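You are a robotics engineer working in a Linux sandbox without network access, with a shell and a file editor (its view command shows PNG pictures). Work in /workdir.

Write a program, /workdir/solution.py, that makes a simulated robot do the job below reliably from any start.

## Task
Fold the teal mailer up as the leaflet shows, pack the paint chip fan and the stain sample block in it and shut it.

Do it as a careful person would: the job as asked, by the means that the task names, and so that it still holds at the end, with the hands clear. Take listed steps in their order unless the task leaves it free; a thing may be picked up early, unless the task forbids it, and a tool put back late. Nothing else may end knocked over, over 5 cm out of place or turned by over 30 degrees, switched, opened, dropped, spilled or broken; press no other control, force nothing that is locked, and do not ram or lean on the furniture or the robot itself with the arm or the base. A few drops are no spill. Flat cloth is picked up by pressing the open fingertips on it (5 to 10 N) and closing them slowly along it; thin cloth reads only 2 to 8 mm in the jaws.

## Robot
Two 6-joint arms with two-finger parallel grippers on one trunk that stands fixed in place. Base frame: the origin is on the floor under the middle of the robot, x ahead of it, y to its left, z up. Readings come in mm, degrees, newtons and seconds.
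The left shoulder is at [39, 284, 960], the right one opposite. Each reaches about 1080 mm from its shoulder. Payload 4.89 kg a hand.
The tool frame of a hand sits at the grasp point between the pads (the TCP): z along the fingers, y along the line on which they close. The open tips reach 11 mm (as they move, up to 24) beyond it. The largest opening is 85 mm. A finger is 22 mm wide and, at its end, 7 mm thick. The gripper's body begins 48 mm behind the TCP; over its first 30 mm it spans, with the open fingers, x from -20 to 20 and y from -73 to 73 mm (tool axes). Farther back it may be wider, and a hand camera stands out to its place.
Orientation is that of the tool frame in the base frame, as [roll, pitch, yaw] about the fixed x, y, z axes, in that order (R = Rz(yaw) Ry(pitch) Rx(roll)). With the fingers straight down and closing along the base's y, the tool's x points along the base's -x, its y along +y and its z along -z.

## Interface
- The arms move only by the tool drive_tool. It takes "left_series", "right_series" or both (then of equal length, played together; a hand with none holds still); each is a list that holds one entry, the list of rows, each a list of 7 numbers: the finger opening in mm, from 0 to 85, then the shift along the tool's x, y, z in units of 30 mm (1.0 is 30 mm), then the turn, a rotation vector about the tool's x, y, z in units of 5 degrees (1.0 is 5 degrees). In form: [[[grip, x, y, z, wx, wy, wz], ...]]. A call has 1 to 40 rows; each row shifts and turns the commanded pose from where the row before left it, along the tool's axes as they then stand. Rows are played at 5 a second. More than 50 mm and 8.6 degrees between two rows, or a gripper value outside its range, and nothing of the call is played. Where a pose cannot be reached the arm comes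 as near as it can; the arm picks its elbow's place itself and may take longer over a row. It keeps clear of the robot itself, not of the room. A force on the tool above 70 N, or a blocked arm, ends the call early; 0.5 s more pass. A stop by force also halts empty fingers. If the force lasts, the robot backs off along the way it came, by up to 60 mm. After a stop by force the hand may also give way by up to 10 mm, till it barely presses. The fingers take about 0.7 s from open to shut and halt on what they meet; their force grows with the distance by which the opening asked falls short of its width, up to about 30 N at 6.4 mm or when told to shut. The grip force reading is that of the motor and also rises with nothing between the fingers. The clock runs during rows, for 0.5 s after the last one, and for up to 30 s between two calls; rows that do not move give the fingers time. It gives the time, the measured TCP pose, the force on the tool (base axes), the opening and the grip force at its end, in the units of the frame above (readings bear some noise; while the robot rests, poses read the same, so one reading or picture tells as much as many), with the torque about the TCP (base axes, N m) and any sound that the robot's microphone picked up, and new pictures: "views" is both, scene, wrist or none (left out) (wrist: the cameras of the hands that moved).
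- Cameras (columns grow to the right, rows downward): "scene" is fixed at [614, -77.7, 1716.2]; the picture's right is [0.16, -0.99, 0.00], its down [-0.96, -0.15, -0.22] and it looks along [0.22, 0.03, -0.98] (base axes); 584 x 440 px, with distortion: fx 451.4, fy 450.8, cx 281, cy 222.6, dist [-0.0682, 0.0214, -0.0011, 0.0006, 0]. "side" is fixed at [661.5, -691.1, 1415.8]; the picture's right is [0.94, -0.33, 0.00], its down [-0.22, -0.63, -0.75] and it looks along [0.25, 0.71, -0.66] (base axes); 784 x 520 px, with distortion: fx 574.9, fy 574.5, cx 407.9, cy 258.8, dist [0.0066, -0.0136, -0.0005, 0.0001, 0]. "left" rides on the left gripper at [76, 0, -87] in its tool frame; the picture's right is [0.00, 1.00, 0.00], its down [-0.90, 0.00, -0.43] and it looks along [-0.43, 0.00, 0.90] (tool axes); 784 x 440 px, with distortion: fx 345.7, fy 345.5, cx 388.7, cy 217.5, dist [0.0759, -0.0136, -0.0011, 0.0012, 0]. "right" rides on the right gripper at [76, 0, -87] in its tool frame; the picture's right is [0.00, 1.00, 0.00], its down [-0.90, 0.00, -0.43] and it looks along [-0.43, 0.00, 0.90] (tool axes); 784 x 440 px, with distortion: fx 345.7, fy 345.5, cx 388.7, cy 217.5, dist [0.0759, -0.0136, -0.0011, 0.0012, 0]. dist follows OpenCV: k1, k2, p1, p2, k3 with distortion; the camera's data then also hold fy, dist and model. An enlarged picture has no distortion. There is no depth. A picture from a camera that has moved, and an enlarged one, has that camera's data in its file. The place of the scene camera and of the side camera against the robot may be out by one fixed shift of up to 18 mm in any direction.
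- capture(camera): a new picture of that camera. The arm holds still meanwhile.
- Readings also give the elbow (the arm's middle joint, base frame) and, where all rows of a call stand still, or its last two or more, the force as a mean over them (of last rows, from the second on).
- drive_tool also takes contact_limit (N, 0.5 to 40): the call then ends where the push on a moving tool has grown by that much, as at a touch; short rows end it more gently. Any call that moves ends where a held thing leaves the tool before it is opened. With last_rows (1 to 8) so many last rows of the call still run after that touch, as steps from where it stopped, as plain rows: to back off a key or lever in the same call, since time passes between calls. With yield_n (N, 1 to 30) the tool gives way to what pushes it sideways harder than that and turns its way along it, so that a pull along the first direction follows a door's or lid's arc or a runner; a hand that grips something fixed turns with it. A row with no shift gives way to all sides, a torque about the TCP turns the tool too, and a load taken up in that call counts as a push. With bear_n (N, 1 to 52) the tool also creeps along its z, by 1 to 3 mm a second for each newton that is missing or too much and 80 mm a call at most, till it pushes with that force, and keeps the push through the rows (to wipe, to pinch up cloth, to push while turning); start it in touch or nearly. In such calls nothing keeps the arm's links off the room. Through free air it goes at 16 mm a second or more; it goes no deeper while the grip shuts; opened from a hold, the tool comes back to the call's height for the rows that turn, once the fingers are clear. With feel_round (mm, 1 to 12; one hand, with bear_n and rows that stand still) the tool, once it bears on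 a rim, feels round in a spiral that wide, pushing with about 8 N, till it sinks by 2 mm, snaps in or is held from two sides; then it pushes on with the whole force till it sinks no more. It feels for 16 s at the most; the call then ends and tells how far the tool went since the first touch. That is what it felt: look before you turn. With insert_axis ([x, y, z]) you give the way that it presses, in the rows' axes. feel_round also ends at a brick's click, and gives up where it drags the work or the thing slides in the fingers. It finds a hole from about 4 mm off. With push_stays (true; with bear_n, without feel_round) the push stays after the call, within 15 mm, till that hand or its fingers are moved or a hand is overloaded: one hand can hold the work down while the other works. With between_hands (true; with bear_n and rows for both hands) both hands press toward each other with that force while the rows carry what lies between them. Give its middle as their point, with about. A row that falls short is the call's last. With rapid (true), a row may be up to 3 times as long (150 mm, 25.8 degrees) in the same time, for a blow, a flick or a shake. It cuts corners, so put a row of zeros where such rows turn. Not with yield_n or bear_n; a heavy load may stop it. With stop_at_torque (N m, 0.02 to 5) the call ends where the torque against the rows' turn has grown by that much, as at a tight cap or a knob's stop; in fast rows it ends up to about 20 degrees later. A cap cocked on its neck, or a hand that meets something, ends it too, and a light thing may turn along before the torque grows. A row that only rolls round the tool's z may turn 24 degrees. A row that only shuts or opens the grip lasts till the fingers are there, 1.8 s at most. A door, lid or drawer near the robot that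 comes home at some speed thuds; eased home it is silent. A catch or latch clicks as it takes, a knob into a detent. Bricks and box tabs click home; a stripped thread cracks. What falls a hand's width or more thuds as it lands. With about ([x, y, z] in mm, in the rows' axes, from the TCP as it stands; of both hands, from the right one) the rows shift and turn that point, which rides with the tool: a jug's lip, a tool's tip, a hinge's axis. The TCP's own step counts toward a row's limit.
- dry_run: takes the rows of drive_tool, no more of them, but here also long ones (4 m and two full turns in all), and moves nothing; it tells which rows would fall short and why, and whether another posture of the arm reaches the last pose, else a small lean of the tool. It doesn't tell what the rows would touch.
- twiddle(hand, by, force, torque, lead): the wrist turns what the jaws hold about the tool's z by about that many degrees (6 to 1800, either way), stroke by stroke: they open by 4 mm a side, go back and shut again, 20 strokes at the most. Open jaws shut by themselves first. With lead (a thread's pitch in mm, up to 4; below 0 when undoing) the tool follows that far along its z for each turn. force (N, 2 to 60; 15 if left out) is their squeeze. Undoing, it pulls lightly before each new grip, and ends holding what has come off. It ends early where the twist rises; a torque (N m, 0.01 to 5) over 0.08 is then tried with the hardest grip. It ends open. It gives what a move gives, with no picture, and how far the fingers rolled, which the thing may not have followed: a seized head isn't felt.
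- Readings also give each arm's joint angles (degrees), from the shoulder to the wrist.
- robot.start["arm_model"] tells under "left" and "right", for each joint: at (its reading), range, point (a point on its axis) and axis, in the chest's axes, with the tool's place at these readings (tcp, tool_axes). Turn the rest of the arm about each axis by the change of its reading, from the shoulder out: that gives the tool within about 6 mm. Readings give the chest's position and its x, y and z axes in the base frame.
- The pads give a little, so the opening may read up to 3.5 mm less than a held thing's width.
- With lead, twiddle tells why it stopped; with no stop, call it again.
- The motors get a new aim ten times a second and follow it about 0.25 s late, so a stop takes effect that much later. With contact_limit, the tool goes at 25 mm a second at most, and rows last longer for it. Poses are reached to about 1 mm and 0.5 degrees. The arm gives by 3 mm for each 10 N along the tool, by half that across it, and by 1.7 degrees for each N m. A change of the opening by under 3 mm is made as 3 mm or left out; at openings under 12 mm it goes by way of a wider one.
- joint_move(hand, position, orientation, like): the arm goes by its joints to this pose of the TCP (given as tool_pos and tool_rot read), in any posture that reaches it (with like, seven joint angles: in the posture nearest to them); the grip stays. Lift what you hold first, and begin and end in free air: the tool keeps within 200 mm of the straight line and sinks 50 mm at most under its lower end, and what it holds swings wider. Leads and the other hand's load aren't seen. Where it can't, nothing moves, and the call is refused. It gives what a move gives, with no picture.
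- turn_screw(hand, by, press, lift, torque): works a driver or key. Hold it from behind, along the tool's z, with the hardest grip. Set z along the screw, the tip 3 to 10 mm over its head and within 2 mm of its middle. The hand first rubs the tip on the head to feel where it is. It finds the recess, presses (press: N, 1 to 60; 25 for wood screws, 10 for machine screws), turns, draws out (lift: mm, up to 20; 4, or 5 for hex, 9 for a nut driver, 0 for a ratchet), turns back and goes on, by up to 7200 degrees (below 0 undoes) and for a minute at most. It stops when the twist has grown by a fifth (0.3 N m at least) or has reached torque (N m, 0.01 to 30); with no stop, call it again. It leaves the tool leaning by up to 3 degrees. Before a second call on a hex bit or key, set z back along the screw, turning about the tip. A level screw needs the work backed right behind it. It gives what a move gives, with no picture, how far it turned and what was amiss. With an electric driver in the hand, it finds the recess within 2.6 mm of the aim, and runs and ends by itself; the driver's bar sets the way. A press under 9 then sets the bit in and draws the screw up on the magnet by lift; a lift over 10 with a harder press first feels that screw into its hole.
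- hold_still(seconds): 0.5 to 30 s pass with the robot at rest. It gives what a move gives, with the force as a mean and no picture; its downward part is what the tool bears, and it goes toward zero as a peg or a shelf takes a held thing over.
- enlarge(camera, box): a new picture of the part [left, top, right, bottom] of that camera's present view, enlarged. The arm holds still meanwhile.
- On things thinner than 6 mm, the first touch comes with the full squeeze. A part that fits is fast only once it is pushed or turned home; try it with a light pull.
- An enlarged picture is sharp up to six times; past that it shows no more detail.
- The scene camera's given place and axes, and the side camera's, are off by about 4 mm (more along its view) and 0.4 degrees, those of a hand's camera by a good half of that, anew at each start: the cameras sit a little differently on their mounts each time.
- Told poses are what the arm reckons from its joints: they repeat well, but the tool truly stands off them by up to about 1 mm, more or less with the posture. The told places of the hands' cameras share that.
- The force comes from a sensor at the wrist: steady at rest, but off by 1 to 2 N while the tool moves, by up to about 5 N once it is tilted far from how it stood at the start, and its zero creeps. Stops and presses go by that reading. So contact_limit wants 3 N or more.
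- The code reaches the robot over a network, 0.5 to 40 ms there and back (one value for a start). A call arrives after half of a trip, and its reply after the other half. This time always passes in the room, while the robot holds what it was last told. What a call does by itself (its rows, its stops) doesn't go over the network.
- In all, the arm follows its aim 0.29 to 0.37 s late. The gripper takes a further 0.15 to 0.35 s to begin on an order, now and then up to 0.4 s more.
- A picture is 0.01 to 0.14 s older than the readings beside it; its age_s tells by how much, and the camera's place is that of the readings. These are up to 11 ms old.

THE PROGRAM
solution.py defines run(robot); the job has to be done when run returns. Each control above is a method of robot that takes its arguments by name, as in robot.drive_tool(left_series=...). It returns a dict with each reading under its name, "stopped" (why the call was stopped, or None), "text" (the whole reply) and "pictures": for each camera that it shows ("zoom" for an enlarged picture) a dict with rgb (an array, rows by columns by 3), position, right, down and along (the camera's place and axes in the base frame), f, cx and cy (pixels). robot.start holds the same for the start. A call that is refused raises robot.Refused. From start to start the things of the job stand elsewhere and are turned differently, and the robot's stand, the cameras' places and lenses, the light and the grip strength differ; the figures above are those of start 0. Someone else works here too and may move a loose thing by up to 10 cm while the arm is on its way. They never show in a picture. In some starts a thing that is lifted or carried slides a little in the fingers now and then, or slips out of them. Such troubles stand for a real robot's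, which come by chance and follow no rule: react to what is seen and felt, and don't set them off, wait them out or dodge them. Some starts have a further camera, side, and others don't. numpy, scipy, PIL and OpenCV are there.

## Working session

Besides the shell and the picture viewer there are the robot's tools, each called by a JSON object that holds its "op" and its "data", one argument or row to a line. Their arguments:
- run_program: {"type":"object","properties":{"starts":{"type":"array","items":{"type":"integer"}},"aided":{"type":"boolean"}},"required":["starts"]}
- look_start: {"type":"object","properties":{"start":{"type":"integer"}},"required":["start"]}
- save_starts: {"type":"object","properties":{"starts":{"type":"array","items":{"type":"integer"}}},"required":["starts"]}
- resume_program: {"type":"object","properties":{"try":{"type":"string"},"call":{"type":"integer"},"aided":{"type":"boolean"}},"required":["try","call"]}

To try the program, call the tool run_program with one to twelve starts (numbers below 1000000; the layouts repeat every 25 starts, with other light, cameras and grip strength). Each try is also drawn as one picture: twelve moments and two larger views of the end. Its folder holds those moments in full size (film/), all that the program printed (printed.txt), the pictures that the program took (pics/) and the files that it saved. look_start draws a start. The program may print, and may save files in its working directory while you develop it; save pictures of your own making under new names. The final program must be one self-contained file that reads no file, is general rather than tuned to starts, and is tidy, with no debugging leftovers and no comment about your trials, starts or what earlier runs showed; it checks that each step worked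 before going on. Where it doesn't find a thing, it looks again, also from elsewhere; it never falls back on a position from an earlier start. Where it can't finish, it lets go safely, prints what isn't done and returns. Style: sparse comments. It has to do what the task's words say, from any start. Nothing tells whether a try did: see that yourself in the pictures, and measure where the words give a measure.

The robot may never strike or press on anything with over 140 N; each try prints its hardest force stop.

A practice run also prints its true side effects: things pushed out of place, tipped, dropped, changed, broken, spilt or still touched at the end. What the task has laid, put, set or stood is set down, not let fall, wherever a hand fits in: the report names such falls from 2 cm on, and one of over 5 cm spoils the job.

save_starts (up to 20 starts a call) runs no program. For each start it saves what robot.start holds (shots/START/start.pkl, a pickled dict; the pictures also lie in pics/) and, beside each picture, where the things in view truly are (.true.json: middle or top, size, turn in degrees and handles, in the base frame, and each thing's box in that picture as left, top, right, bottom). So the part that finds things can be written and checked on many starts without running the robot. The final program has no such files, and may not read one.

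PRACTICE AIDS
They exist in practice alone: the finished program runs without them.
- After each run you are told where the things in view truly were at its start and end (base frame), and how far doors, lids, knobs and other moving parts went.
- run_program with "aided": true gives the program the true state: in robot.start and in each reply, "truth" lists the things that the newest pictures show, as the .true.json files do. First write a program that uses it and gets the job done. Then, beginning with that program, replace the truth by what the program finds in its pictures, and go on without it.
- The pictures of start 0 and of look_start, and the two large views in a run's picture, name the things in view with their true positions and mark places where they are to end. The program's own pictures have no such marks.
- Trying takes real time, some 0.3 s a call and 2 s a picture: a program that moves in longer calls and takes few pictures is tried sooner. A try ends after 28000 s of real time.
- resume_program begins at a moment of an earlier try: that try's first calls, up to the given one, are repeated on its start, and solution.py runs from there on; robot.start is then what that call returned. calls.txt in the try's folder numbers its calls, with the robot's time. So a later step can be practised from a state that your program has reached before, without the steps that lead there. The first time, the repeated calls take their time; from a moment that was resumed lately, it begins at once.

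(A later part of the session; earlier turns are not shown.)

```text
truly, at the end (base frame, mm): teal mailer middle [661.0, -2.0, 723.0], turned -94.0 degrees; paint chip fan middle [657.0, 0.0, 734.0], turned -94.0 degrees; teal mailer inside top [665.0, -2.0, 725.0], turned -94.0 degrees; stain sample block middle [657.0, 1.0, 751.0], turned 87.0 degrees; teal mailer left wall top middle [666.0, 88.0, 786.0], turned to 93.2 degrees (shut 90.0, open 0.0); teal mailer right wall top middle [655.0, -92.0, 786.0], turned to 94.3 degrees (shut 90.0, open 0.0); teal mailer left front ear middle [637.0, 90.0, 754.0], turned to 89.4 degrees (shut 90.0, open 0.0); teal mailer right front ear middle [626.0, -90.0, 754.0], turned to 89.4 degrees (shut 90.0, open 0.0); teal mailer left outer wall middle [667.0, 92.0, 755.0], turned to 89.6 degrees (shut 90.0, open 0.0); teal mailer left lid wing middle [667.0, 80.0, 761.0], turned to 89.0 degrees (shut 90.0, open 0.0); teal mailer right outer wall middle [655.0, -95.0, 755.0], turned to 89.6 degrees (shut 90.0, open 0.0); teal mailer left inner wall middle [666.0, 85.0, 755.0], turned to 86.1 degrees (shut 90.0, open 0.0); teal mailer right lid wing middle [657.0, -84.0, 761.0], turned to 89.0 degrees (shut 90.0, open 0.0); teal mailer right inner wall middle [655.0, -88.0, 755.0], turned to 85.0 degrees (shut 90.0, open 0.0); teal mailer left back ear middle [695.0, 87.0, 753.0], turned to 89.5 degrees (shut 90.0, open 0.0); teal mailer right back ear middle [683.0, -93.0, 753.0], turned to 89.5 degrees (shut 90.0, open 0.0)
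truly, parts that move: teal mailer right inner wall turns from 90 (shut) to 0 (open) degrees: -0 at the start, -1.2 to 105.7 on the way, 85 at the end; teal mailer right wall top turns from 90 (shut) to 0 (open) degrees: -0 at the start, -1.3 to 98.7 on the way, 94.3 at the end; teal mailer right outer wall turns from 90 (shut) to 0 (open) degrees: -0 at the start, -1.1 to 90.4 on the way, 89.6 at the end; teal mailer right front ear turns from 90 (shut) to 0 (open) degrees: -0 at the start, -0 to 128.3 on the way, 89.4 at the end; teal mailer right back ear turns from 90 (shut) to 0 (open) degrees: 0 at the start, -11.1 to 127.4 on the way, 89.5 at the end; teal mailer right lid wing turns from 90 (shut) to 0 (open) degrees: 0 at the start, 0 to 171.9 on the way, 89 at the end; teal mailer left front ear turns from 90 (shut) to 0 (open) degrees: -0 at the start, -0 to 169.9 on the way, 89.4 at the end; teal mailer front wall turns from 90 (shut) to 0 (open) degrees: 0 at the start, 0 to 127.9 on the way, 89.3 at the end
Done: the mailer is folded, packed and shut.

start 939: the program ran to its end; ended at 790 s after 282 calls; force stops 0; side effects: none; picture: runs/081_start939/film.png
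truly, at the start (base frame, mm): teal mailer middle [779.0, 8.0, 723.0], turned -65.0 degrees; paint chip fan middle [899.0, 325.0, 731.0], turned 25.0 degrees; teal mailer inside top [783.0, 10.0, 725.0], turned -65.0 degrees; stain sample block middle [771.0, -309.0, 731.0], turned -180.0 degrees; teal mailer left inner wall middle [697.0, 184.0, 723.0], turned to -0.0 degrees (shut 90.0, open 0.0); teal mailer left wall top middle [711.0, 153.0, 723.0], turned to -0.0 degrees (shut 90.0, open 0.0); teal mailer right front ear middle [753.0, -128.0, 723.0], turned to -0.0 degrees (shut 90.0, open 0.0); teal mailer left front ear middle [658.0, 76.0, 723.0], turned to -0.0 degrees (shut 90.0, open 0.0); teal mailer left outer wall middle [726.0, 121.0, 723.0], turned to -0.0 degrees (shut 90.0, open 0.0); teal mailer front wall middle [704.0, -27.0, 723.0], turned to 0.0 degrees (shut 90.0, open 0.0); teal mailer right outer wall middle [832.0, -105.0, 723.0], turned to -0.0 degrees (shut 90.0, open 0.0); teal mailer right wall top middle [847.0, -137.0, 723.0], turned to -0.0 degrees (shut 90.0, open 0.0); teal mailer left back ear middle [805.0, 145.0, 723.0], turned to 0.0 degrees (shut 90.0, open 0.0); teal mailer right inner wall middle [861.0, -168.0, 723.0], turned to -0.0 degrees (shut 90.0, open 0.0); teal mailer left lid wing middle [884.0, 173.0, 723.0], turned to 0.0 degrees (shut 90.0, open 0.0); teal mailer right back ear middle [901.0, -59.0, 723.0], turned to 0.0 degrees (shut 90.0, open 0.0)
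truly, at the end (base frame, mm): teal mailer middle [720.0, -1.0, 723.0], turned -92.0 degrees; paint chip fan middle [717.0, 0.0, 734.0], turned -91.0 degrees; teal mailer inside top [724.0, -1.0, 725.0], turned -92.0 degrees; stain sample block middle [717.0, 3.0, 751.0], turned -91.0 degrees; teal mailer left wall top middle [723.0, 90.0, 786.0], turned to 93.1 degrees (shut 90.0, open 0.0); teal mailer right wall top middle [718.0, -91.0, 786.0], turned to 94.7 degrees (shut 90.0, open 0.0); teal mailer left front ear middle [694.0, 90.0, 754.0], turned to 89.4 degrees (shut 90.0, open 0.0); teal mailer left outer wall middle [723.0, 93.0, 755.0], turned to 89.6 degrees (shut 90.0, open 0.0); teal mailer right front ear middle [689.0, -90.0, 754.0], turned to 89.4 degrees (shut 90.0, open 0.0); teal mailer left lid wing middle [724.0, 81.0, 761.0], turned to 91.7 degrees (shut 90.0, open 0.0); teal mailer left inner wall middle [723.0, 86.0, 755.0], turned to 86.2 degrees (shut 90.0, open 0.0); teal mailer right outer wall middle [718.0, -94.0, 755.0], turned to 89.6 degrees (shut 90.0, open 0.0); teal mailer right lid wing middle [720.0, -83.0, 761.0], turned to 89.0 degrees (shut 90.0, open 0.0); teal mailer right inner wall middle [718.0, -87.0, 755.0], turned to 84.7 degrees (shut 90.0, open 0.0); teal mailer left back ear middle [751.0, 89.0, 753.0], turned to 89.5 degrees (shut 90.0, open 0.0); teal mailer right back ear middle [746.0, -91.0, 753.0], turned to 89.5 degrees (shut 90.0, open 0.0)
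truly, parts that move: teal mailer left inner wall turns from 90 (shut) to 0 (open) degrees: -0 at the start, -1.3 to 99.1 on the way, 86.2 at the end; teal mailer left wall top turns from 90 (shut) to 0 (open) degrees: -0 at the start, -1.3 to 99.3 on the way, 93.1 at the end; teal mailer right front ear turns from 90 (shut) to 0 (open) degrees: -0 at the start, -0 to 128.1 on the way, 89.4 at the end; teal mailer left front ear turns from 90 (shut) to 0 (open) degrees: -0 at the start, -0 to 166.9 on the way, 89.4 at the end; teal mailer left outer wall turns from 90 (shut) to 0 (open) degrees: -0 at the start, -1 to 90.4 on the way, 89.6 at the end; teal mailer front wall turns from 90 (shut) to 0 (open) degrees: 0 at the start, 0 to 130.6 on the way, 89.2 at the end; teal mailer right outer wall turns from 90 (shut) to 0 (open) degrees: -0 at the start, -0 to 90.4 on the way, 89.6 at the end; teal mailer right wall top turns from 90 (shut) to 0 (open) degrees: -0 at the start, -1.1 to 99.2 on the way, 94.7 at the end
Done: the mailer is folded, packed and shut.

start 965: the program ran to its end; ended at 778 s after 275 calls; force stops 0; side effects: none; picture: runs/081_start965/film.png
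truly, at the start (base frame, mm): teal mailer middle [798.0, 17.0, 723.0], turned 22.0 degrees; paint chip fan middle [690.0, 387.0, 731.0], turned 155.0 degrees; teal mailer inside top [797.0, 20.0, 725.0], turned 22.0 degrees; stain sample block middle [839.0, -242.0, 731.0], turned 131.0 degrees; teal mailer left front ear middle [724.0, -101.0, 723.0], turned to -0.0 degrees (shut 90.0, open 0.0); teal mailer left inner wall middle [618.0, -56.0, 723.0], turned to -0.0 degrees (shut 90.0, open 0.0); teal mailer left wall top middle [650.0, -43.0, 723.0], turned to -0.0 degrees (shut 90.0, open 0.0); teal mailer left outer wall middle [682.0, -30.0, 723.0], turned to -0.0 degrees (shut 90.0, open 0.0); teal mailer left lid wing middle [639.0, 129.0, 723.0], turned to 0.0 degrees (shut 90.0, open 0.0); teal mailer tuck flap middle [707.0, 241.0, 723.0], turned to -0.0 degrees (shut 90.0, open 0.0); teal mailer front wall middle [829.0, -60.0, 723.0], turned to 0.0 degrees (shut 90.0, open 0.0); teal mailer lid middle [736.0, 169.0, 723.0], turned to -0.0 degrees (shut 90.0, open 0.0); teal mailer left back ear middle [663.0, 50.0, 723.0], turned to 0.0 degrees (shut 90.0, open 0.0); teal mailer back wall middle [767.0, 94.0, 723.0], turned to -0.0 degrees (shut 90.0, open 0.0); teal mailer right lid wing middle [834.0, 208.0, 723.0], turned to 0.0 degrees (shut 90.0, open 0.0)
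truly, at the end (base frame, mm): teal mailer middle [667.0, -1.0, 723.0], turned -91.0 degrees; paint chip fan middle [664.0, -1.0, 734.0], turned 89.0 degrees; teal mailer inside top [671.0, -1.0, 725.0], turned -91.0 degrees; stain sample block middle [663.0, -1.0, 751.0], turned 89.0 degrees; teal mailer left wall top middle [669.0, 89.0, 786.0], turned to 93.3 degrees (shut 90.0, open 0.0); teal mailer right wall top middle [666.0, -92.0, 786.0], turned to 94.7 degrees (shut 90.0, open 0.0); teal mailer left front ear middle [640.0, 89.0, 754.0], turned to 89.4 degrees (shut 90.0, open 0.0); teal mailer left outer wall middle [669.0, 92.0, 755.0], turned to 89.6 degrees (shut 90.0, open 0.0); teal mailer left lid wing middle [670.0, 81.0, 761.0], turned to 89.0 degrees (shut 90.0, open 0.0); teal mailer right front ear middle [637.0, -91.0, 754.0], turned to 89.4 degrees (shut 90.0, open 0.0); teal mailer left inner wall middle [669.0, 85.0, 755.0], turned to 86.1 degrees (shut 90.0, open 0.0); teal mailer right outer wall middle [666.0, -95.0, 755.0], turned to 89.6 degrees (shut 90.0, open 0.0); teal mailer right lid wing middle [668.0, -84.0, 761.0], turned to 89.0 degrees (shut 90.0, open 0.0); teal mailer right inner wall middle [666.0, -88.0, 755.0], turned to 84.6 degrees (shut 90.0, open 0.0); teal mailer left back ear middle [697.0, 88.0, 753.0], turned to 89.5 degrees (shut 90.0, open 0.0); teal mailer right back ear middle [694.0, -92.0, 753.0], turned to 89.5 degrees (shut 90.0, open 0.0)
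truly, parts that move: teal mailer left front ear turns from 90 (shut) to 0 (open) degrees: -0 at the start, -0 to 168.9 on the way, 89.4 at the end; teal mailer left inner wall turns from 90 (shut) to 0 (open) degrees: -0 at the start, -0.4 to 110.1 on the way, 86.1 at the end; teal mailer left wall top turns from 90 (shut) to 0 (open) degrees: -0 at the start, -0.7 to 99.5 on the way, 93.3 at the end; teal mailer left outer wall turns from 90 (shut) to 0 (open) degrees: -0 at the start, -0.7 to 90.4 on the way, 89.6 at the end; teal mailer left lid wing turns from 90 (shut) to 0 (open) degrees: 0 at the start, 0 to 171.9 on the way, 89 at the end; teal mailer tuck flap turns from 90 (shut) to 0 (open) degrees: -0 at the start, -0 to 112.6 on the way, 88.1 at the end; teal mailer front wall turns from 90 (shut) to 0 (open) degrees: 0 at the start, 0 to 129.9 on the way, 89.3 at the end; teal mailer lid turns from 90 (shut) to 0 (open) degrees: -0 at the start, -44.2 to 91.5 on the way, 91.5 at the end
Done: the mailer is folded, packed and shut.

start 991: the program ran to its end; ended at 790 s after 282 calls; force stops 0; side effects: none; picture: runs/081_start991/film.png
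truly, at the start (base frame, mm): teal mailer middle [762.0, 54.0, 723.0], turned -121.0 degrees; paint chip fan middle [877.0, 365.0, 731.0], turned 127.0 degrees; teal mailer inside top [765.0, 52.0, 725.0], turned -121.0 degrees; stain sample block middle [759.0, -284.0, 731.0], turned -60.0 degrees; teal mailer right inner wall middle [663.0, -113.0, 723.0], turned to -0.0 degrees (shut 90.0, open 0.0); teal mailer right wall top middle [680.0, -84.0, 723.0], turned to -0.0 degrees (shut 90.0, open 0.0); teal mailer right outer wall middle [698.0, -54.0, 723.0], turned to -0.0 degrees (shut 90.0, open 0.0); teal mailer right front ear middle [634.0, -1.0, 723.0], turned to -0.0 degrees (shut 90.0, open 0.0); teal mailer right back ear middle [774.0, -84.0, 723.0], turned to 0.0 degrees (shut 90.0, open 0.0); teal mailer right lid wing middle [849.0, -120.0, 723.0], turned to 0.0 degrees (shut 90.0, open 0.0); teal mailer front wall middle [690.0, 96.0, 723.0], turned to 0.0 degrees (shut 90.0, open 0.0); teal mailer back wall middle [833.0, 12.0, 723.0], turned to -0.0 degrees (shut 90.0, open 0.0)
truly, at the end (base frame, mm): teal mailer middle [696.0, 0.0, 723.0], turned -92.0 degrees; paint chip fan middle [695.0, -1.0, 734.0], turned 88.0 degrees; teal mailer inside top [700.0, 0.0, 725.0], turned -92.0 degrees; stain sample block middle [693.0, 1.0, 751.0], turned 88.0 degrees; teal mailer left wall top middle [700.0, 90.0, 786.0], turned to 93.4 degrees (shut 90.0, open 0.0); teal mailer right wall top middle [693.0, -90.0, 786.0], turned to 94.7 degrees (shut 90.0, open 0.0); teal mailer left front ear middle [671.0, 91.0, 754.0], turned to 89.4 degrees (shut 90.0, open 0.0); teal mailer left outer wall middle [700.0, 94.0, 755.0], turned to 89.6 degrees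 (shut 90.0, open 0.0); teal mailer right front ear middle [664.0, -89.0, 754.0], turned to 89.4 degrees (shut 90.0, open 0.0); teal mailer left lid wing middle [701.0, 82.0, 761.0], turned to 89.0 degrees (shut 90.0, open 0.0); teal mailer left inner wall middle [700.0, 87.0, 755.0], turned to 85.9 degrees (shut 90.0, open 0.0); teal mailer right outer wall middle [693.0, -93.0, 755.0], turned to 89.6 degrees (shut 90.0, open 0.0); teal mailer right lid wing middle [695.0, -82.0, 761.0], turned to 89.0 degrees (shut 90.0, open 0.0); teal mailer right inner wall middle [693.0, -86.0, 755.0], turned to 84.6 degrees (shut 90.0, open 0.0); teal mailer left back ear middle [728.0, 89.0, 753.0], turned to 89.5 degrees (shut 90.0, open 0.0); teal mailer right back ear middle [721.0, -91.0, 753.0], turned to 89.5 degrees (shut 90.0, open 0.0)
truly, parts that move: teal mailer right inner wall turns from 90 (shut) to 0 (open) degrees: -0 at the start, -1.3 to 106.7 on the way, 84.6 at the end; teal mailer right wall top turns from 90 (shut) to 0 (open) degrees: -0 at the start, -1.1 to 98.9 on the way, 94.7 at the end; teal mailer right outer wall turns from 90 (shut) to 0 (open) degrees: -0 at the start, -0.8 to 90.4 on the way, 89.6 at the end; teal mailer right front ear turns from 90 (shut) to 0 (open) degrees: -0 at the start, -0 to 126 on the way, 89.4 at the end; teal mailer right back ear turns from 90 (shut) to 0 (open) degrees: 0 at the start, -11.4 to 127.5 on the way, 89.5 at the end; teal mailer right lid wing turns from 90 (shut) to 0 (open) degrees: 0 at the start, -0.1 to 172 on the way, 89 at the end; teal mailer front wall turns from 90 (shut) to 0 (open) degrees: 0 at the start, 0 to 129.7 on the way, 89.2 at the end; teal mailer back wall turns from 90 (shut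) to 0 (open) degrees: -0 at the start, -0 to 141.1 on the way, 91.1 at the end
Done: the mailer is folded, packed and shut.
```

```bash
cd /workdir && md5sum solution.py && ls runs/081_start700 runs/081_start700/film && for s in 700 726 752 779 805 831 858 887 913 939 965 991; do echo "== $s: $(cat runs/081_start$s/printed.txt | tr '\n' '|')  calls $(wc -l < runs/081_start$s/calls.txt) pics $(ls runs/081_start$s/pics/*.png | wc -l)"; done; head -5 runs/081_start700/calls.txt | cut -c1-300; grep -il "left the tool" runs/081_*/calls.txt
```

```text
3275424b25acdf3978a3b3a0c988693f  solution.py
runs/081_start700:
calls.txt
film
film.png
pics
printed.txt
solution.py

runs/081_start700/film:
00_0s.png
01_16s.png
02_41s.png
03_93s.png
04_129s.png
05_170s.png
06_219s.png
07_277s.png
08_352s.png
09_499s.png
10_624s.png
11_758s.png
== 700: Done: the mailer is folded, packed and shut.|  calls 275 pics 57
== 726: Done: the mailer is folded, packed and shut.|  calls 307 pics 63
== 752: Done: the mailer is folded, packed and shut.|  calls 277 pics 57
== 779: Done: the mailer is folded, packed and shut.|  calls 268 pics 51
== 805: Done: the mailer is folded, packed and shut.|  calls 293 pics 63
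== 831: Done: the mailer is folded, packed and shut.|  calls 283 pics 57
== 858: Done: the mailer is folded, packed and shut.|  calls 283 pics 57
== 887: Done: the mailer is folded, packed and shut.|  calls 273 pics 53
== 913: Done: the mailer is folded, packed and shut.|  calls 261 pics 51
== 939: Done: the mailer is folded, packed and shut.|  calls 282 pics 57
== 965: Done: the mailer is folded, packed and shut.|  calls 275 pics 51
== 991: Done: the mailer is folded, packed and shut.|  calls 282 pics 57
1 0.1 s capture
2 5.2 s drive_tool
3 5.2 s capture
4 5.3 s capture
5 10.8 s drive_tool
```

View /workdir/runs/081_start700/film.png

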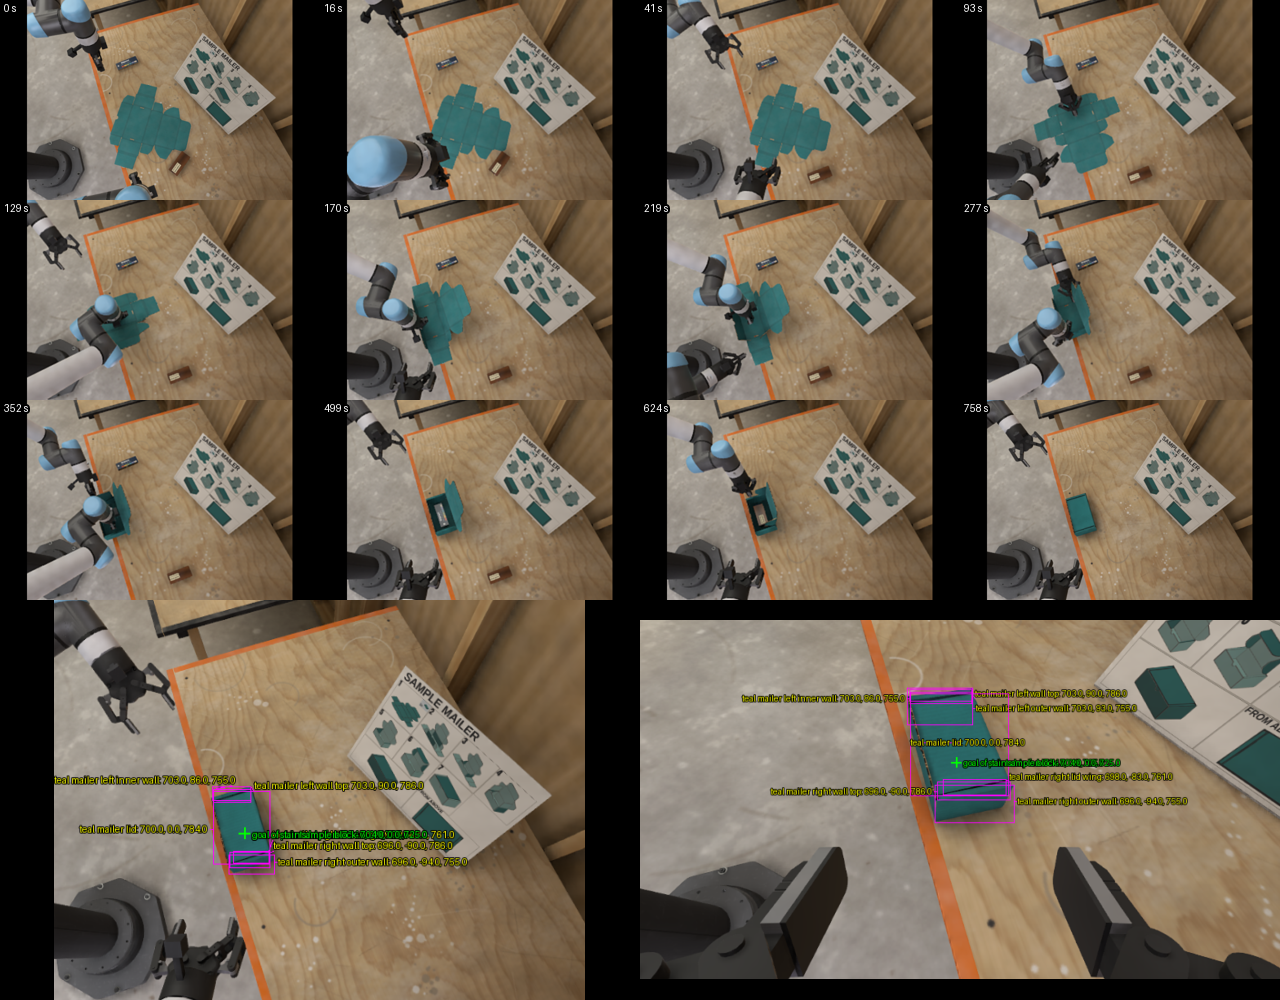

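```bash
cd /workdir && sed -n 714,1269p solution.py
```

```text
# ---------------------------------------------------------------- the job

class Job:
    def __init__(self, robot):
        self.robot, self.arms, self.step = robot, Arms(robot), "find the mailer"
        self.bench = min(pose.p[2] for pose in self.arms.goal.values()) - 250
        self.edge = self.box = self.near = self.leaning = None
        self.angles, self.seen_angles, self.goods, self.locked = {}, {}, {}, set()
        self.mounts, self.views, self.blank_views, self.blank = {}, [], [], None

    # ------------------------------------------------------------ moving about

    def go(self, paths, **options):
        """Move along poses given in the mailer's frame."""
        return self.arms.move({s: [self.box.pose(p) for p in path] for s, path in paths.items()}, **options)

    def grip(self, s, width):
        self.arms.move({s: [self.arms.goal[s]._replace(w=width)] * 3})
        return self.arms.measured(s).w

    def pinch(self, s, least=1.5, most=5.5):
        width = self.grip(s, 0)
        if not least < width < most:
            raise Trouble(f"the {HAND[s]} hand missed its hold")

    def aloft(self, s, pose):
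        way = to_arm(s, pose.p - pose.R[:, 2] * 260)
        return shifted(pose, Z * max(self.bench + 275 - pose.p[2], 0) + unit(way) * max(np.linalg.norm(way) - 850, 0))

    def fly(self, targets):
        """Up, across and down to poses in the base frame, above all that stands on the bench."""
        paths = {}
        for s, pose in targets.items():
            up, over = self.aloft(s, self.arms.goal[s]), self.aloft(s, pose)
            paths[s] = [between(up, over, share) for share in np.linspace(0, 1, 5)] + [pose] * 4
        self.arms.move(paths, step=48, turn=8.4)
        self.arms.sync(*targets)

    def arrive(self, s, pose):
        self.fly({s: self.box.pose(pose)})

    def park(self, *hands):
        self.fly({s: viewpoint(s, self.box.origin) for s in hands})

    def touch_down(self, s, depth, force=4):
        """Sink until the fingers touch; gives the hand's height there."""
        if not self.arms.move({s: [shifted(self.arms.goal[s], -Z * depth)]}, step=2, contact_limit=force):
            raise Trouble("found nothing under the fingers")
        return self.arms.goal[s].p[2]

    def hold_down(self, s, pose, force=38):
        self.arrive(s, shifted(pose, Z * 9))
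        self.touch_down(s, 17)
        held = self.arms.goal[s]
        self.arms.settle(s, 8, bear_n=force, push_stays=True,
                         insert_axis=[float(x) for x in held.R.T @ unit(0.15 * unit(to_arm(s, held.p)) - Z)])

    def let_up(self, s):
        held = shifted(self.arms.goal[s], Z * 26)
        self.arms.move({s: [held, drawn_back(held, 110)]}, step=20)

    def withdraw(self, s):
        """Set down what is carried, open what is pinched and draw the hand back the way it points."""
        self.arms.sync(s)
        width = self.arms.measured(s).w
        if self.arms.goal[s].w == 0 and width > FAN.width - 4:
            self.arms.move({s: [shifted(self.arms.goal[s], -Z * 90)]}, step=4, contact_limit=4)
        if width > 1.5:
            self.grip(s, max(min(width + 22, 48), width + 5) if width < 58 else width)
        elif self.arms.force(s)[2] > 15:
            return self.let_up(s)
        self.arms.move({s: [drawn_back(self.arms.goal[s], 90)]}, step=15)

    def let_go(self):
        for s in sorted(HAND, key=lambda s: self.arms.force(s)[2]):
            if self.arms.goal[s].p[2] < self.bench + 240:
                with suppress(Trouble):
                    self.withdraw(s)
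        if self.box:
            self.park(*HAND)

    def attempt(self, step, action, done, tries=4):
        """Repeat an action, with a new look each time, until its result is seen."""
        self.step, failure = step, "it did not stay as it should"
        for _ in range(tries):
            try:
                action()
            except (Trouble, self.robot.Refused) as error:
                failure = error
                self.let_go()
            self.look()
            if done():
                return
        raise Trouble(failure)

    def folded(self, least, *panels):
        return all(self.angles.get(panel, 0) > least for panel in panels)

    def rolled(self, s):
        return self.folded(75, ("outer", s), ("inner", s))

    # ------------------------------------------------------------ looking

    def view(self, camera):
        return View(camera, self.robot.capture(camera=camera)["pictures"][camera], self.mounts.get(camera, np.zeros(6)))

    def view_from(self, poses):
        self.fly(poses)
        self.views = [self.view(HAND[s]) for s in poses]
        return self.views

    def find_mailer(self):
        place = find_blank(self.view("scene"))
        for x, y in ((500, 370), (500, 200), (650, 200)):
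            if place is None:
                views = self.view_from({s: overview(x, -s * y, self.bench) for s in HAND}) + [self.view("scene")]
                place = next(filter(None, map(find_blank, views)), None)
        if place is None:
            raise Trouble("it is nowhere to be seen")
        return place

    def calibrate(self, height, doubt):
        """The flat blank, seen from several sides, tells how the hands' cameras sit on their mounts."""
        start = Place([*self.blank.origin[:2], height], self.blank.yaw)
        self.blank, _, self.mounts = fit(self.blank_views, start, {}, bend=0, lift=doubt, calibrate=True)
        self.bench = self.blank.origin[2]
        for view in self.blank_views:
            view.mount = self.mounts[view.camera]

    def survey(self):
        for _ in range(3):
            place = self.find_mailer()
            self.bench = place.origin[2]
            sides = self.view_from({s: viewpoint(s, place.origin, 30, 220) for s in HAND})
            place = next(filter(None, map(find_blank, sides)), place)
            self.blank = fit(sides, place, {}, bend=0, lift=30)[0]
            self.bench = self.blank.origin[2]
            self.edge = find_edge(sides, self.bench)
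            if self.edge is None:
                continue
            self.blank_views = sides + self.view_from({s: overview(self.edge, -s * 260, self.bench) for s in HAND})
            self.calibrate(self.bench, 30)
            if max(view.misfit(self.blank, {}) for view in self.blank_views) < 0.03:
                self.box, self.edge = self.blank, find_edge(sides, self.bench) or self.edge
                return
        raise Trouble("it could not be measured")

    def measure_mailer(self, views, allowed):
        """Its place and folds, starting from how it should be and from how it last was."""
        starts = [(self.box, self.angles), (self.box, self.seen_angles)]
        for widely in (False, True):
            if widely and not self.folded(20, "back"):
                starts = [(place, {}) for place in map(find_blank, views) if place] + starts
            for place, angles in starts:
                place = Place([*place.origin[:2], self.bench], place.yaw)
                place, angles = best_fit(views, *(search(views, place, angles) if widely else (place, angles)))
                misfit = max(view.misfit(place, angles) for view in views)
                if misfit < allowed:
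                    return place, angles
        return None

    def look(self):
        """Measure the mailer, from further places if need be; the last look allows for a thing that hides a part."""
        for aside, allowed in ((0, 0.03), (-60, 0.03), (60, 0.03), (0, 0.1)):
            target = self.box.origin + X * aside
            views = self.view_from({s: viewpoint(s, target) for s in HAND})
            for view in views:
                view.ignore_beyond(max(self.edge + 370, target[0] + 280), self.bench)
            found = self.measure_mailer(views, allowed)
            if found:
                self.box, self.seen_angles = found
                self.angles = dict(self.seen_angles)
                if np.linalg.norm(self.box.origin - target) < 110:
                    return
        raise Trouble("the mailer could not be made out")

    def locate(self, good):
        """Find a thing on the bench, from further places if need be."""
        for x, y, enough in ((0, 260, 0.38), (-20, 380, 0.34), (110, 300, 0.3),
                             (-70, 200, 0.3), (130, 380, 0.28), (0, 260, 0.22)):
            views = self.view_from({s: overview(self.edge + x, -s * y, self.bench) for s in HAND})
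            score, place = find_good(views, good, (self.edge + 5, self.edge + 450), (-680, 680), self.bench)
            if score > enough:
                self.goods[good] = place
                return place
        raise Trouble(f"the {good.name} is nowhere to be seen")

    def look_closely(self, s, good):
        """Measure a thing anew from the hand above it; tells whether it is to be seen."""
        place = self.goods[good]
        score, found = find_good([self.view(HAND[s])], good, *(place.origin[:2, None] + [-110, 110]), self.bench)
        if score < (0.22 if np.linalg.norm(found.origin - place.origin) < 15 else 0.4):
            return False
        self.goods[good] = Place(found.origin, found.yaw + 180 * round((place.yaw - found.yaw) / 180))
        return True

    def in_tray(self, good, floor):
        """Tells whether a thing lies flat in the tray; if not, finds it on a side wall or on the bench."""
        flat = find_good(self.views, good, *(self.box.origin[:2, None] + [-32, 32]), self.bench + floor)[0]
        aslant, leaning = find_leaning(self.views, good, self.box, floor)
        beside = find_good(self.views, good, *(self.box.point(leaning.middle)[:2, None] + [-40, 40]), self.bench)[0]
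        self.leaning = leaning if aslant > max(flat, beside - 0.1, 0.43) else None
        return not self.leaning and (flat > 0.3 or self.locate(good).near(self.box, 45))

    # ------------------------------------------------------------ making room

    def sideways(self):
        return Place([self.edge + 50, 0, self.bench], 180 * round(self.box.yaw / 180))

    def lid_away(self):
        return Place([self.edge + 16, 0, self.bench], -90)

    def way_sideways(self):
        pulled = Place([min(self.box.origin[0], self.edge + 130), *self.box.origin[1:]], self.box.yaw)
        return self.box.way_to(pulled, 4) + pulled.way_to(self.sideways())

    def room(self, good, place):
        """How far a thing in this place stays from all that the blank will sweep over."""
        blank = np.vstack([points for points, _ in RIMS.values()])
        tray = blank[blank[:, 1] < 114]
        swept = np.vstack([p.point(blank) for p in self.way_sideways()]
                          + [p.point(tray) for p in self.sideways().way_to(self.lid_away())])
        beyond = np.abs(place.local(swept)[:, :2]) - [good.length / 2, good.width / 2]
        return np.linalg.norm(np.maximum(beyond, 0), axis=1).min()

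    def make_room(self, good):
        s, grasp = self.pick(good, 4)
        place = self.goods[good]
        wide = max(370, abs(place.origin[1]))
        spots = [Place([self.edge + x, -s * y, self.bench], 180)
                 for x in range(130, 291, 40) for y in range(330, 471, 20)]
        spot = max(spots, key=lambda p: min(self.room(good, p), 45) - np.linalg.norm(p.origin - place.origin) / 100
                   - max(abs(p.origin[1]) - wide, 0) / 3)
        route = [shifted(p.pose(grasp), Z * 14) for p in place.way_to(spot, 4)]
        self.arms.move({s: route + route[-1:] * 2}, step=20, turn=6, laden=True)
        self.arms.move({s: [shifted(spot.pose(grasp), -Z * 3)]}, step=3, contact_limit=4)
        self.grip(s, good.width + 16)
        self.goods[good] = spot

    def hover(self, good):
        """Bring a hand low over a thing, following it if it is moved meanwhile; gives that hand."""
        for _ in range(6):
            place = self.goods[good] = Place(self.goods[good].origin, (self.goods[good].yaw - 90) % 180 + 90)
            s = place.hand
            self.fly({s: drawn_back(place.pose(on_good(s, good, place, 4)), 125, 85), -s: viewpoint(-s, self.box.origin)})
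            if not self.look_closely(s, good):
                self.locate(good)
            elif place.near(self.goods[good], 20, 12):
                place = self.goods[good]
                self.arms.move({s: [drawn_back(place.pose(on_good(s, good, place, 4)), 30, 85)] * 3}, step=25)
                if self.look_closely(s, good) and place.near(self.goods[good], 8, 6):
                    return s
        raise Trouble(f"the {good.name} could not be made out from close by")

    def pick(self, good, height):
        """Take a thing by its long sides; gives the hand, and the grasp in the thing's own frame."""
        s = self.hover(good)
        place = self.goods[good]
        grasp = on_good(s, good, place, height)
        ready = place.pose(grasp)._replace(w=good.width + 22)
        self.arms.move({s: [drawn_back(ready, 28)] * 2})
        if self.arms.move({s: [ready]}, step=5, contact_limit=6):
            raise Trouble(f"the fingers landed on something beside the {good.name}")
        self.pinch(s, good.width - 4, good.width + 3)
        return s, grasp._replace(w=0)

    def lay_sideways(self):
        """Cage the blank between two fingertips and slide it until one side overhangs the bench's edge."""
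        places = self.way_sideways()
        first, last = places[0], places[-1]
        m = self.near = -1 if last.R[0, 0] > 0 else 1
        way = 1 if first.turn_to(last) >= 0 else -1
        camera = -Y * np.sign(places[10].R[0, 1] or 1)

        def finger(s, place, gap, height):
            corner = np.array([-m * way * s, m * s])
            R = aim(reaching(s, place.point([*(corner * [146, 62]), 0])) @ place.R, camera)
            return shifted(place.pose(in_corner(corner, R, gap)), Z * height)

        self.fly({s: finger(s, first, 10, 9) for s in HAND})
        if max(self.view(camera).misfit(first, {}) for camera in HAND.values()) > 0.05:
            raise Trouble("the blank is not where it was seen")
        floor = {s: self.touch_down(s, 18) - finger(s, first, 10, 0).p[2]
                 for s in HAND if self.arms.goal[s].p[0] > self.edge + 18}
        self.calibrate(first.origin[2] + np.mean(list(floor.values())), 0.3)
        level = {s: floor.get(s, min(floor.values())) - 2 for s in HAND}
        self.arms.move({s: [finger(s, first, 10, level[s]), finger(s, first, 1.2, level[s])] for s in HAND}, step=4)
        self.arms.move({s: [finger(s, place, 1.2, level[s]) for place in places] for s in HAND}, step=8, turn=3)
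        self.arms.move({s: [finger(s, last, 8, level[s]), finger(s, last, 8, 12), finger(s, last, 8, 120)] for s in HAND})
        self.box = last

    # ------------------------------------------------------------ the tray

    def fold_back(self):
        m = self.near
        self.hold_down(-m, on_base(0, -12, 0, -40))
        self.arrive(m, shifted(on_wing(m, 0, 0, 62, 60), [m * 62, 25, 70]))
        self.go({m: [shifted(on_wing(m, 0, 0, 48, 60), [m * 46, 18, 4]), on_wing(m, *BACK_FOLD[0], 60)]}, step=20)
        self.pinch(m)
        self.go({m: [on_wing(m, *angles, 0) for angles in BACK_FOLD]}, step=10, turn=6)
        self.go({m: [on_wing(m, *angles, 0) for angles in BACK_EASE]}, step=10, turn=6)
        self.grip(m, 36)
        self.go({m: [on_wing(m, *BACK_EASE[-1], 36, (158, 172), 55)]}, step=15)
        self.let_up(-m)
        self.angles.update(back=62, lid=-20)

    def fold_front(self):
        m = self.near
        self.hold_down(m, on_base(0, 18, 0, 4))
        self.arrive(-m, drawn_back(under_front(m, -8, 3), 45))
        self.go({-m: [under_front(m, fold) for fold in span(-8, 134, 6)]}, step=10, turn=6)
        self.go({-m: [under_front(m, fold) for fold in span(125, 60, 12)]
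                 + [drawn_back(under_front(m, 55), 50)]}, step=14)
        self.park(-m)
        self.let_up(m)
        self.angles.update(front=64)

    def turn_lid_away(self):
        s, m = -self.near, self.near
        grasp = on_front(m * 30, 78, X * m, 50)
        self.arrive(s, drawn_back(grasp, 45))
        self.go({s: [grasp]}, step=15)
        self.pinch(s)
        upright = on_front(m * 30, 88, X * m, 0)
        route = [place.pose(upright) for place in self.box.way_to(self.lid_away())]
        self.arms.move({s: route}, step=15, turn=6, laden=True)
        self.box = self.lid_away()
        self.grip(s, 36)

    def fold_ear(self, wall, s, fold, most):
        start = at_ear(wall, s, fold, -12, 14)
        self.arrive(s, drawn_back(start, 65))
        self.go({s: [start]}, step=25)
        push = [at_ear(wall, s, np.interp(bend, [-12, 20], [fold, 90]), bend) for bend in span(-12, most, 10)]
        self.go({s: push}, step=9)
        self.go({s: [at_ear(wall, s, 90, bend) for bend in span(most - 15, 55, 20)]
                 + [drawn_back(at_ear(wall, s, 90, 55), 70)]}, step=14)
        self.angles[wall + "_ear", s] = most / 2

    def crease_side(self, s):
        """Turn both ears in and raise the outer wall once, so that it no longer lies flat."""
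        self.hold_down(-s, on_base(-s * 10, 8, -s * 3, -4))
        walls_held = self.folded(70, ("outer", -s))
        for wall in ("front", "back"):
            if not self.folded(45, (wall + "_ear", s)):
                self.fold_ear(wall, s, *((85, 172) if walls_held else (75, 140)))
        self.arrive(s, drawn_back(under_side(s, -6, 3), 50))
        self.go({s: [under_side(s, fold) for fold in span(-6, 92, 6)]}, step=9, turn=5)
        self.go({s: [under_side(s, fold) for fold in span(80, 32, 12)] + [drawn_back(under_side(s, 28), 60)]}, step=15)
        self.park(s)
        self.let_up(-s)
        self.angles["outer", s] = 41

    def take_side(self, s):
        self.arrive(s, across_side(s, 72, 108, 80))
        self.go({s: [across_side(s, 72, 108, 27)]}, step=15)
        self.pinch(s, 7, 12)

    def roll_side(self, s):
        """Roll the side wall over the ears while the other hand keeps the tray and its back wall in place."""
        first, holder = round_corner(s, *ROLL[0]), {}
        self.locked.discard(s)
        if self.folded(70, ("outer", -s)):
            self.take_side(-s)
        else:
            entry = on_back_end(-s, self.angles["back"], 45)
            self.arrive(-s, drawn_back(entry, 90))
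            self.go({-s: [entry]}, step=15)
            self.pinch(-s)
            holder = {-s: [on_back_end(-s, 90, 0)]}
        approach = [shifted(first, [s * x, -38, z]) for x, z in ((135, -38), (95, -34), (42, -12), (2, -6))]
        self.arrive(s, approach[0])
        self.go({s: approach[1:]}, step=10)
        self.go({s: [first], **holder}, step=5, turn=4)
        for stage in ROLL[1:]:
            self.go({s: [round_corner(s, *stage)]}, step=6, turn=5)
        self.angles.update({**side_angles(s, 270), ("front_ear", s): 90, ("back_ear", s): 90, "front": 86, "back": 88})
        self.lock_side(s)
        self.grip(-s, 32)
        self.arms.move({-s: [drawn_back(self.arms.goal[-s], 80)]}, step=20)

    def lock_side(self, s):
        """Squeeze the double wall at its front corner and press on its top until the tab clicks into the base."""
        self.arms.sounds = ""
        for aside in (2, 2, 2, 5, 5, -1, -1, 3, 3, 3):
            self.go({s: [squeezing(s, aside)] * 4}, step=4)
            jammed = self.arms.measured(s).w > 22 + aside
            self.go({s: [squeezing(s, aside, rock) for rock in ((2.5, 2.5, -1) if jammed else (-1.5,))]}, turn=2)
            self.go({s: [squeezing(s, aside, width=40)] * 3}, step=6)
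            if "click" in self.arms.sounds:
                break
        clear = shifted(squeezing(s, 1, width=40), [s * 3, -4, 0])
        self.go({s: [clear, shifted(clear, Z * 70), shifted(over_side(s), Z * 17)] + [over_side(s)] * 3}, step=20)
        self.press_side(s)
        if "click" in self.arms.sounds:
            self.locked.add(s)

    def press_side(self, s):
        for _ in range(2):
            self.go({s: [shifted(over_side(s), -Z * 20)]}, step=2, contact_limit=18)
            self.go({s: [over_side(s)]}, step=5)
        self.park(s)

    def relock_side(self, s):
        self.take_side(-s)
        wide = squeezing(s, 1, width=52)
        self.arrive(s, shifted(wide, [s * 4, -5, 60]))
        self.go({s: [shifted(wide, [s * 4, -5, 0])]}, step=15)
        self.lock_side(s)
        self.grip(-s, 32)

    # ------------------------------------------------------------ packing and shutting

    def packing_place(self):
        return Place([np.clip(700, self.edge + 48, self.edge + 100), 0, self.bench], -90)

    def slide_tray(self):
        """Pull the tray off the edge by its left wall, and press home the right one, which has served as a handle."""
        self.take_side(-1)
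        grasp = across_side(-1, 85.3, 94.8, 27)._replace(w=0)
        self.arms.move({-1: [self.packing_place().pose(grasp)]}, step=12, turn=4, laden=True)
        self.box = self.packing_place()
        self.arrive(1, over_side(1))
        self.press_side(1)
        self.grip(-1, 32)

    def carry_in(self, good):
        """Bring a thing in over the side wall, clear of the lid; gives the hand, and the grasp in the tray's frame."""
        s, grasp = self.pick(good, 2.5)
        start = self.goods[good]
        lifted = shifted(start.pose(grasp), Z * 25)
        grasp = Place(np.zeros(3), 180 * round((start.yaw - self.box.yaw) / 180)).pose(grasp)
        route = [self.box.pose(shifted(grasp, [s * x, 0, z])) for x, z in ((240, 25), (175, 78), (0, 78))]
        self.arms.move({s: [lifted] + route + route[-1:] * 2}, step=20, turn=6, laden=True)
        return s, grasp

    def take_leaning(self, good):
        """Take a thing that leans on a side wall just below that wall's top, and hold it level over the tray."""
        s, R, middle, offset = self.leaning
        grasp = standing(-s * (offset - 14), 0, 3.5, aim(Z, -X * s), good.width)._replace(w=0)
        inward = -np.clip(middle[1] / 3, -3, 3) * Y
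        hold = Pose(middle + inward + R @ grasp.p, R @ grasp.R, good.width + 15)
        self.arrive(s, drawn_back(hold, 40))
        self.go({s: [hold]}, step=5, contact_limit=8)
        self.pinch(s, good.width - 4, good.width + 3)
        route = [drawn_back(hold, 15, 0), shifted(grasp, [middle[0], 0, 82])] + [shifted(grasp, Z * 82)] * 3
        self.go({s: route}, step=15, turn=5, laden=True)
        return s, grasp

    def pack(self, good, floor):
        """Set a thing down in the tray, on what lies at that height."""
        s, grasp = self.take_leaning(good) if self.leaning else self.carry_in(good)
        self.arms.sync(s)
        lowest = max(floor - 3, 17)
        self.go({s: [shifted(grasp, Z * (lowest + 16))] * 3}, step=12, laden=True)
        self.go({s: [shifted(grasp, Z * lowest)]}, step=2, contact_limit=4)
        self.grip(s, good.width + 5)
        self.go({s: [shifted(grasp, Z * 78, good.width + 5)]}, step=12)

    def take_tuck(self, s):
        """Pinch the tuck flap from above and stand the lid upright."""
        upright = on_tuck(s, -s * 20, 0, 0, 70)
        slope = np.radians(self.angles["back"] + self.angles["lid"] - 90)
        grasp = tips_at([-s * 20, 51.4 - 135 * np.sin(slope), 64 + 129 * np.cos(slope)], aim(lean(0, -12), X * s), 76)
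        self.arrive(s, shifted(grasp, Z * 45))
        self.go({s: [grasp, upright]}, step=15)
        self.pinch(s)
        self.angles["lid"] = -4

    def fold_wing(self, s):
        self.take_tuck(-s)
        start = at_wing(s, -12, 14)
        self.arrive(s, drawn_back(start, 65))
        self.go({s: [start]}, step=25)
        self.go({s: [at_wing(s, bend) for bend in span(-12, 172, 10)]}, step=9)
        self.go({s: [at_wing(s, bend) for bend in span(157, 60, 20)] + [drawn_back(at_wing(s, 60), 70)]}, step=14)
        self.park(s)
        self.grip(-s, 50)
        self.angles["wing", s] = 88

    def fold_tuck(self):
        self.hold_down(-1, on_wall_top(-1), 22)
        self.take_tuck(1)
        self.go({1: [on_tuck(1, -20, -50 * share, 115 * share, 0) for share in span(0, 1, 0.08)]}, step=10, turn=6)
        self.go({1: [on_tuck(1, -20, lid, 65 - lid, 0) for lid in span(-50, 5, 8)]}, step=10, turn=6)
        self.grip(1, 36)
        self.go({1: [drawn_back(on_tuck(1, -20, 5, 60, 36), 70)]}, step=20)
        self.park(1)
        self.let_up(-1)
        self.angles["tuck"] = 58

    def lower_lid(self):
        """Tip the lid forward, so that the wings go in between the side walls."""
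        self.hold_down(-1, on_wall_top(-1), 22)
        start = behind_lid(1, self.angles["lid"] - 8, 10)
        self.arrive(1, drawn_back(start, 90))
        self.go({1: [start]}, step=25)
        self.go({1: [behind_lid(1, lid) for lid in span(self.angles["lid"], 67, 6)]}, step=9)
        self.go({1: [behind_lid(1, lid) for lid in span(60, 20, 10)] + [drawn_back(behind_lid(1, 20), 60)]}, step=15)
        self.park(1)
        self.let_up(-1)
        self.angles["lid"] = 32

    def shut_lid(self):
        """Bend the tuck flap under between the jaws, lead it in behind the front wall and press the lid home."""
        self.hold_down(-1, on_wall_top(-1), 22)
        lid = min(self.angles["lid"], 46)
        self.arrive(1, drawn_back(over_ridge(1, lid, 57), 45))
        bending = ((lid, 57), (46, 64), (46, 80), (47, 100), (48, 118))
        self.go({1: [over_ridge(1, *angles) for angles in bending]}, step=6, turn=4)
        self.go({1: [over_ridge(1, 58, 118), over_ridge(1, 67, 111)]}, step=5, turn=4)
        self.go({1: [on_lid(1, 67, 70, -20)] + [on_lid(1, lid, 70, -10) for lid in span(70, 82, 4)]
                 + [on_lid(1, 82, 70, 8)] * 3}, step=5, turn=5)
        self.angles.update(lid=90, tuck=90)
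        self.touch_down(1, 30, 8)
        self.park(1)
        self.let_up(-1)

    def do(self):
        self.survey()
        for good in (FAN, BLOCK):
            if self.room(good, self.locate(good)) < 22:
                self.attempt(f"move the {good.name} aside", lambda: self.make_room(good),
                             lambda: self.room(good, self.locate(good)) > 12)
        self.attempt("slide the blank to the edge", self.lay_sideways, lambda: self.box.near(self.sideways(), 8, 3))
        self.attempt("fold the back wall", self.fold_back, lambda: self.folded(45, "back"))
        self.attempt("fold the front wall", self.fold_front, lambda: self.folded(45, "front"))
        self.attempt("turn the mailer", self.turn_lid_away, lambda: self.box.near(self.lid_away(), 9, 4))
        for s, side in HAND.items():
            self.attempt(f"turn the {side} ears in", lambda: self.crease_side(s),
                         lambda: self.folded(45, ("front_ear", s), ("back_ear", s)) and self.folded(25, ("outer", s)))
            self.attempt(f"roll the {side} wall", lambda: self.roll_side(s), lambda: self.rolled(s))
        for s, side in HAND.items():
            if not self.rolled(s):
                self.attempt(f"roll the {side} wall again", lambda: self.roll_side(s), lambda: self.rolled(s))
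            if s not in self.locked:
                self.attempt(f"lock the {side} wall", lambda: self.relock_side(s), lambda: s in self.locked)
        self.attempt("slide the tray onto the bench", self.slide_tray, lambda: self.box.near(self.packing_place(), 15, 6))
        for good, floor in ((FAN, CARD), (BLOCK, CARD + GOOD_HEIGHT)):
            self.attempt(f"pack the {good.name}", lambda: self.pack(good, floor), lambda: self.in_tray(good, floor), 7)
        for s, side in HAND.items():
            self.attempt(f"fold the {side} wing", lambda: self.fold_wing(s), lambda: self.folded(78, ("wing", s)))
        self.attempt("fold the tuck flap", self.fold_tuck, lambda: self.folded(42, "tuck"))
        self.attempt("lower the lid", self.lower_lid, lambda: self.folded(20, "lid"))
        self.attempt("shut the lid", self.shut_lid, lambda: self.folded(84, "lid"))


def run(robot):
    job = Job(robot)
    try:
        job.do()
        print("Done: the mailer is folded, packed and shut.")
    except (Trouble, robot.Refused) as error:
        print(f"Not done: could not {job.step} ({error}); the steps after that are left undone.")
        with suppress(Trouble, robot.Refused):
            job.let_go()
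```

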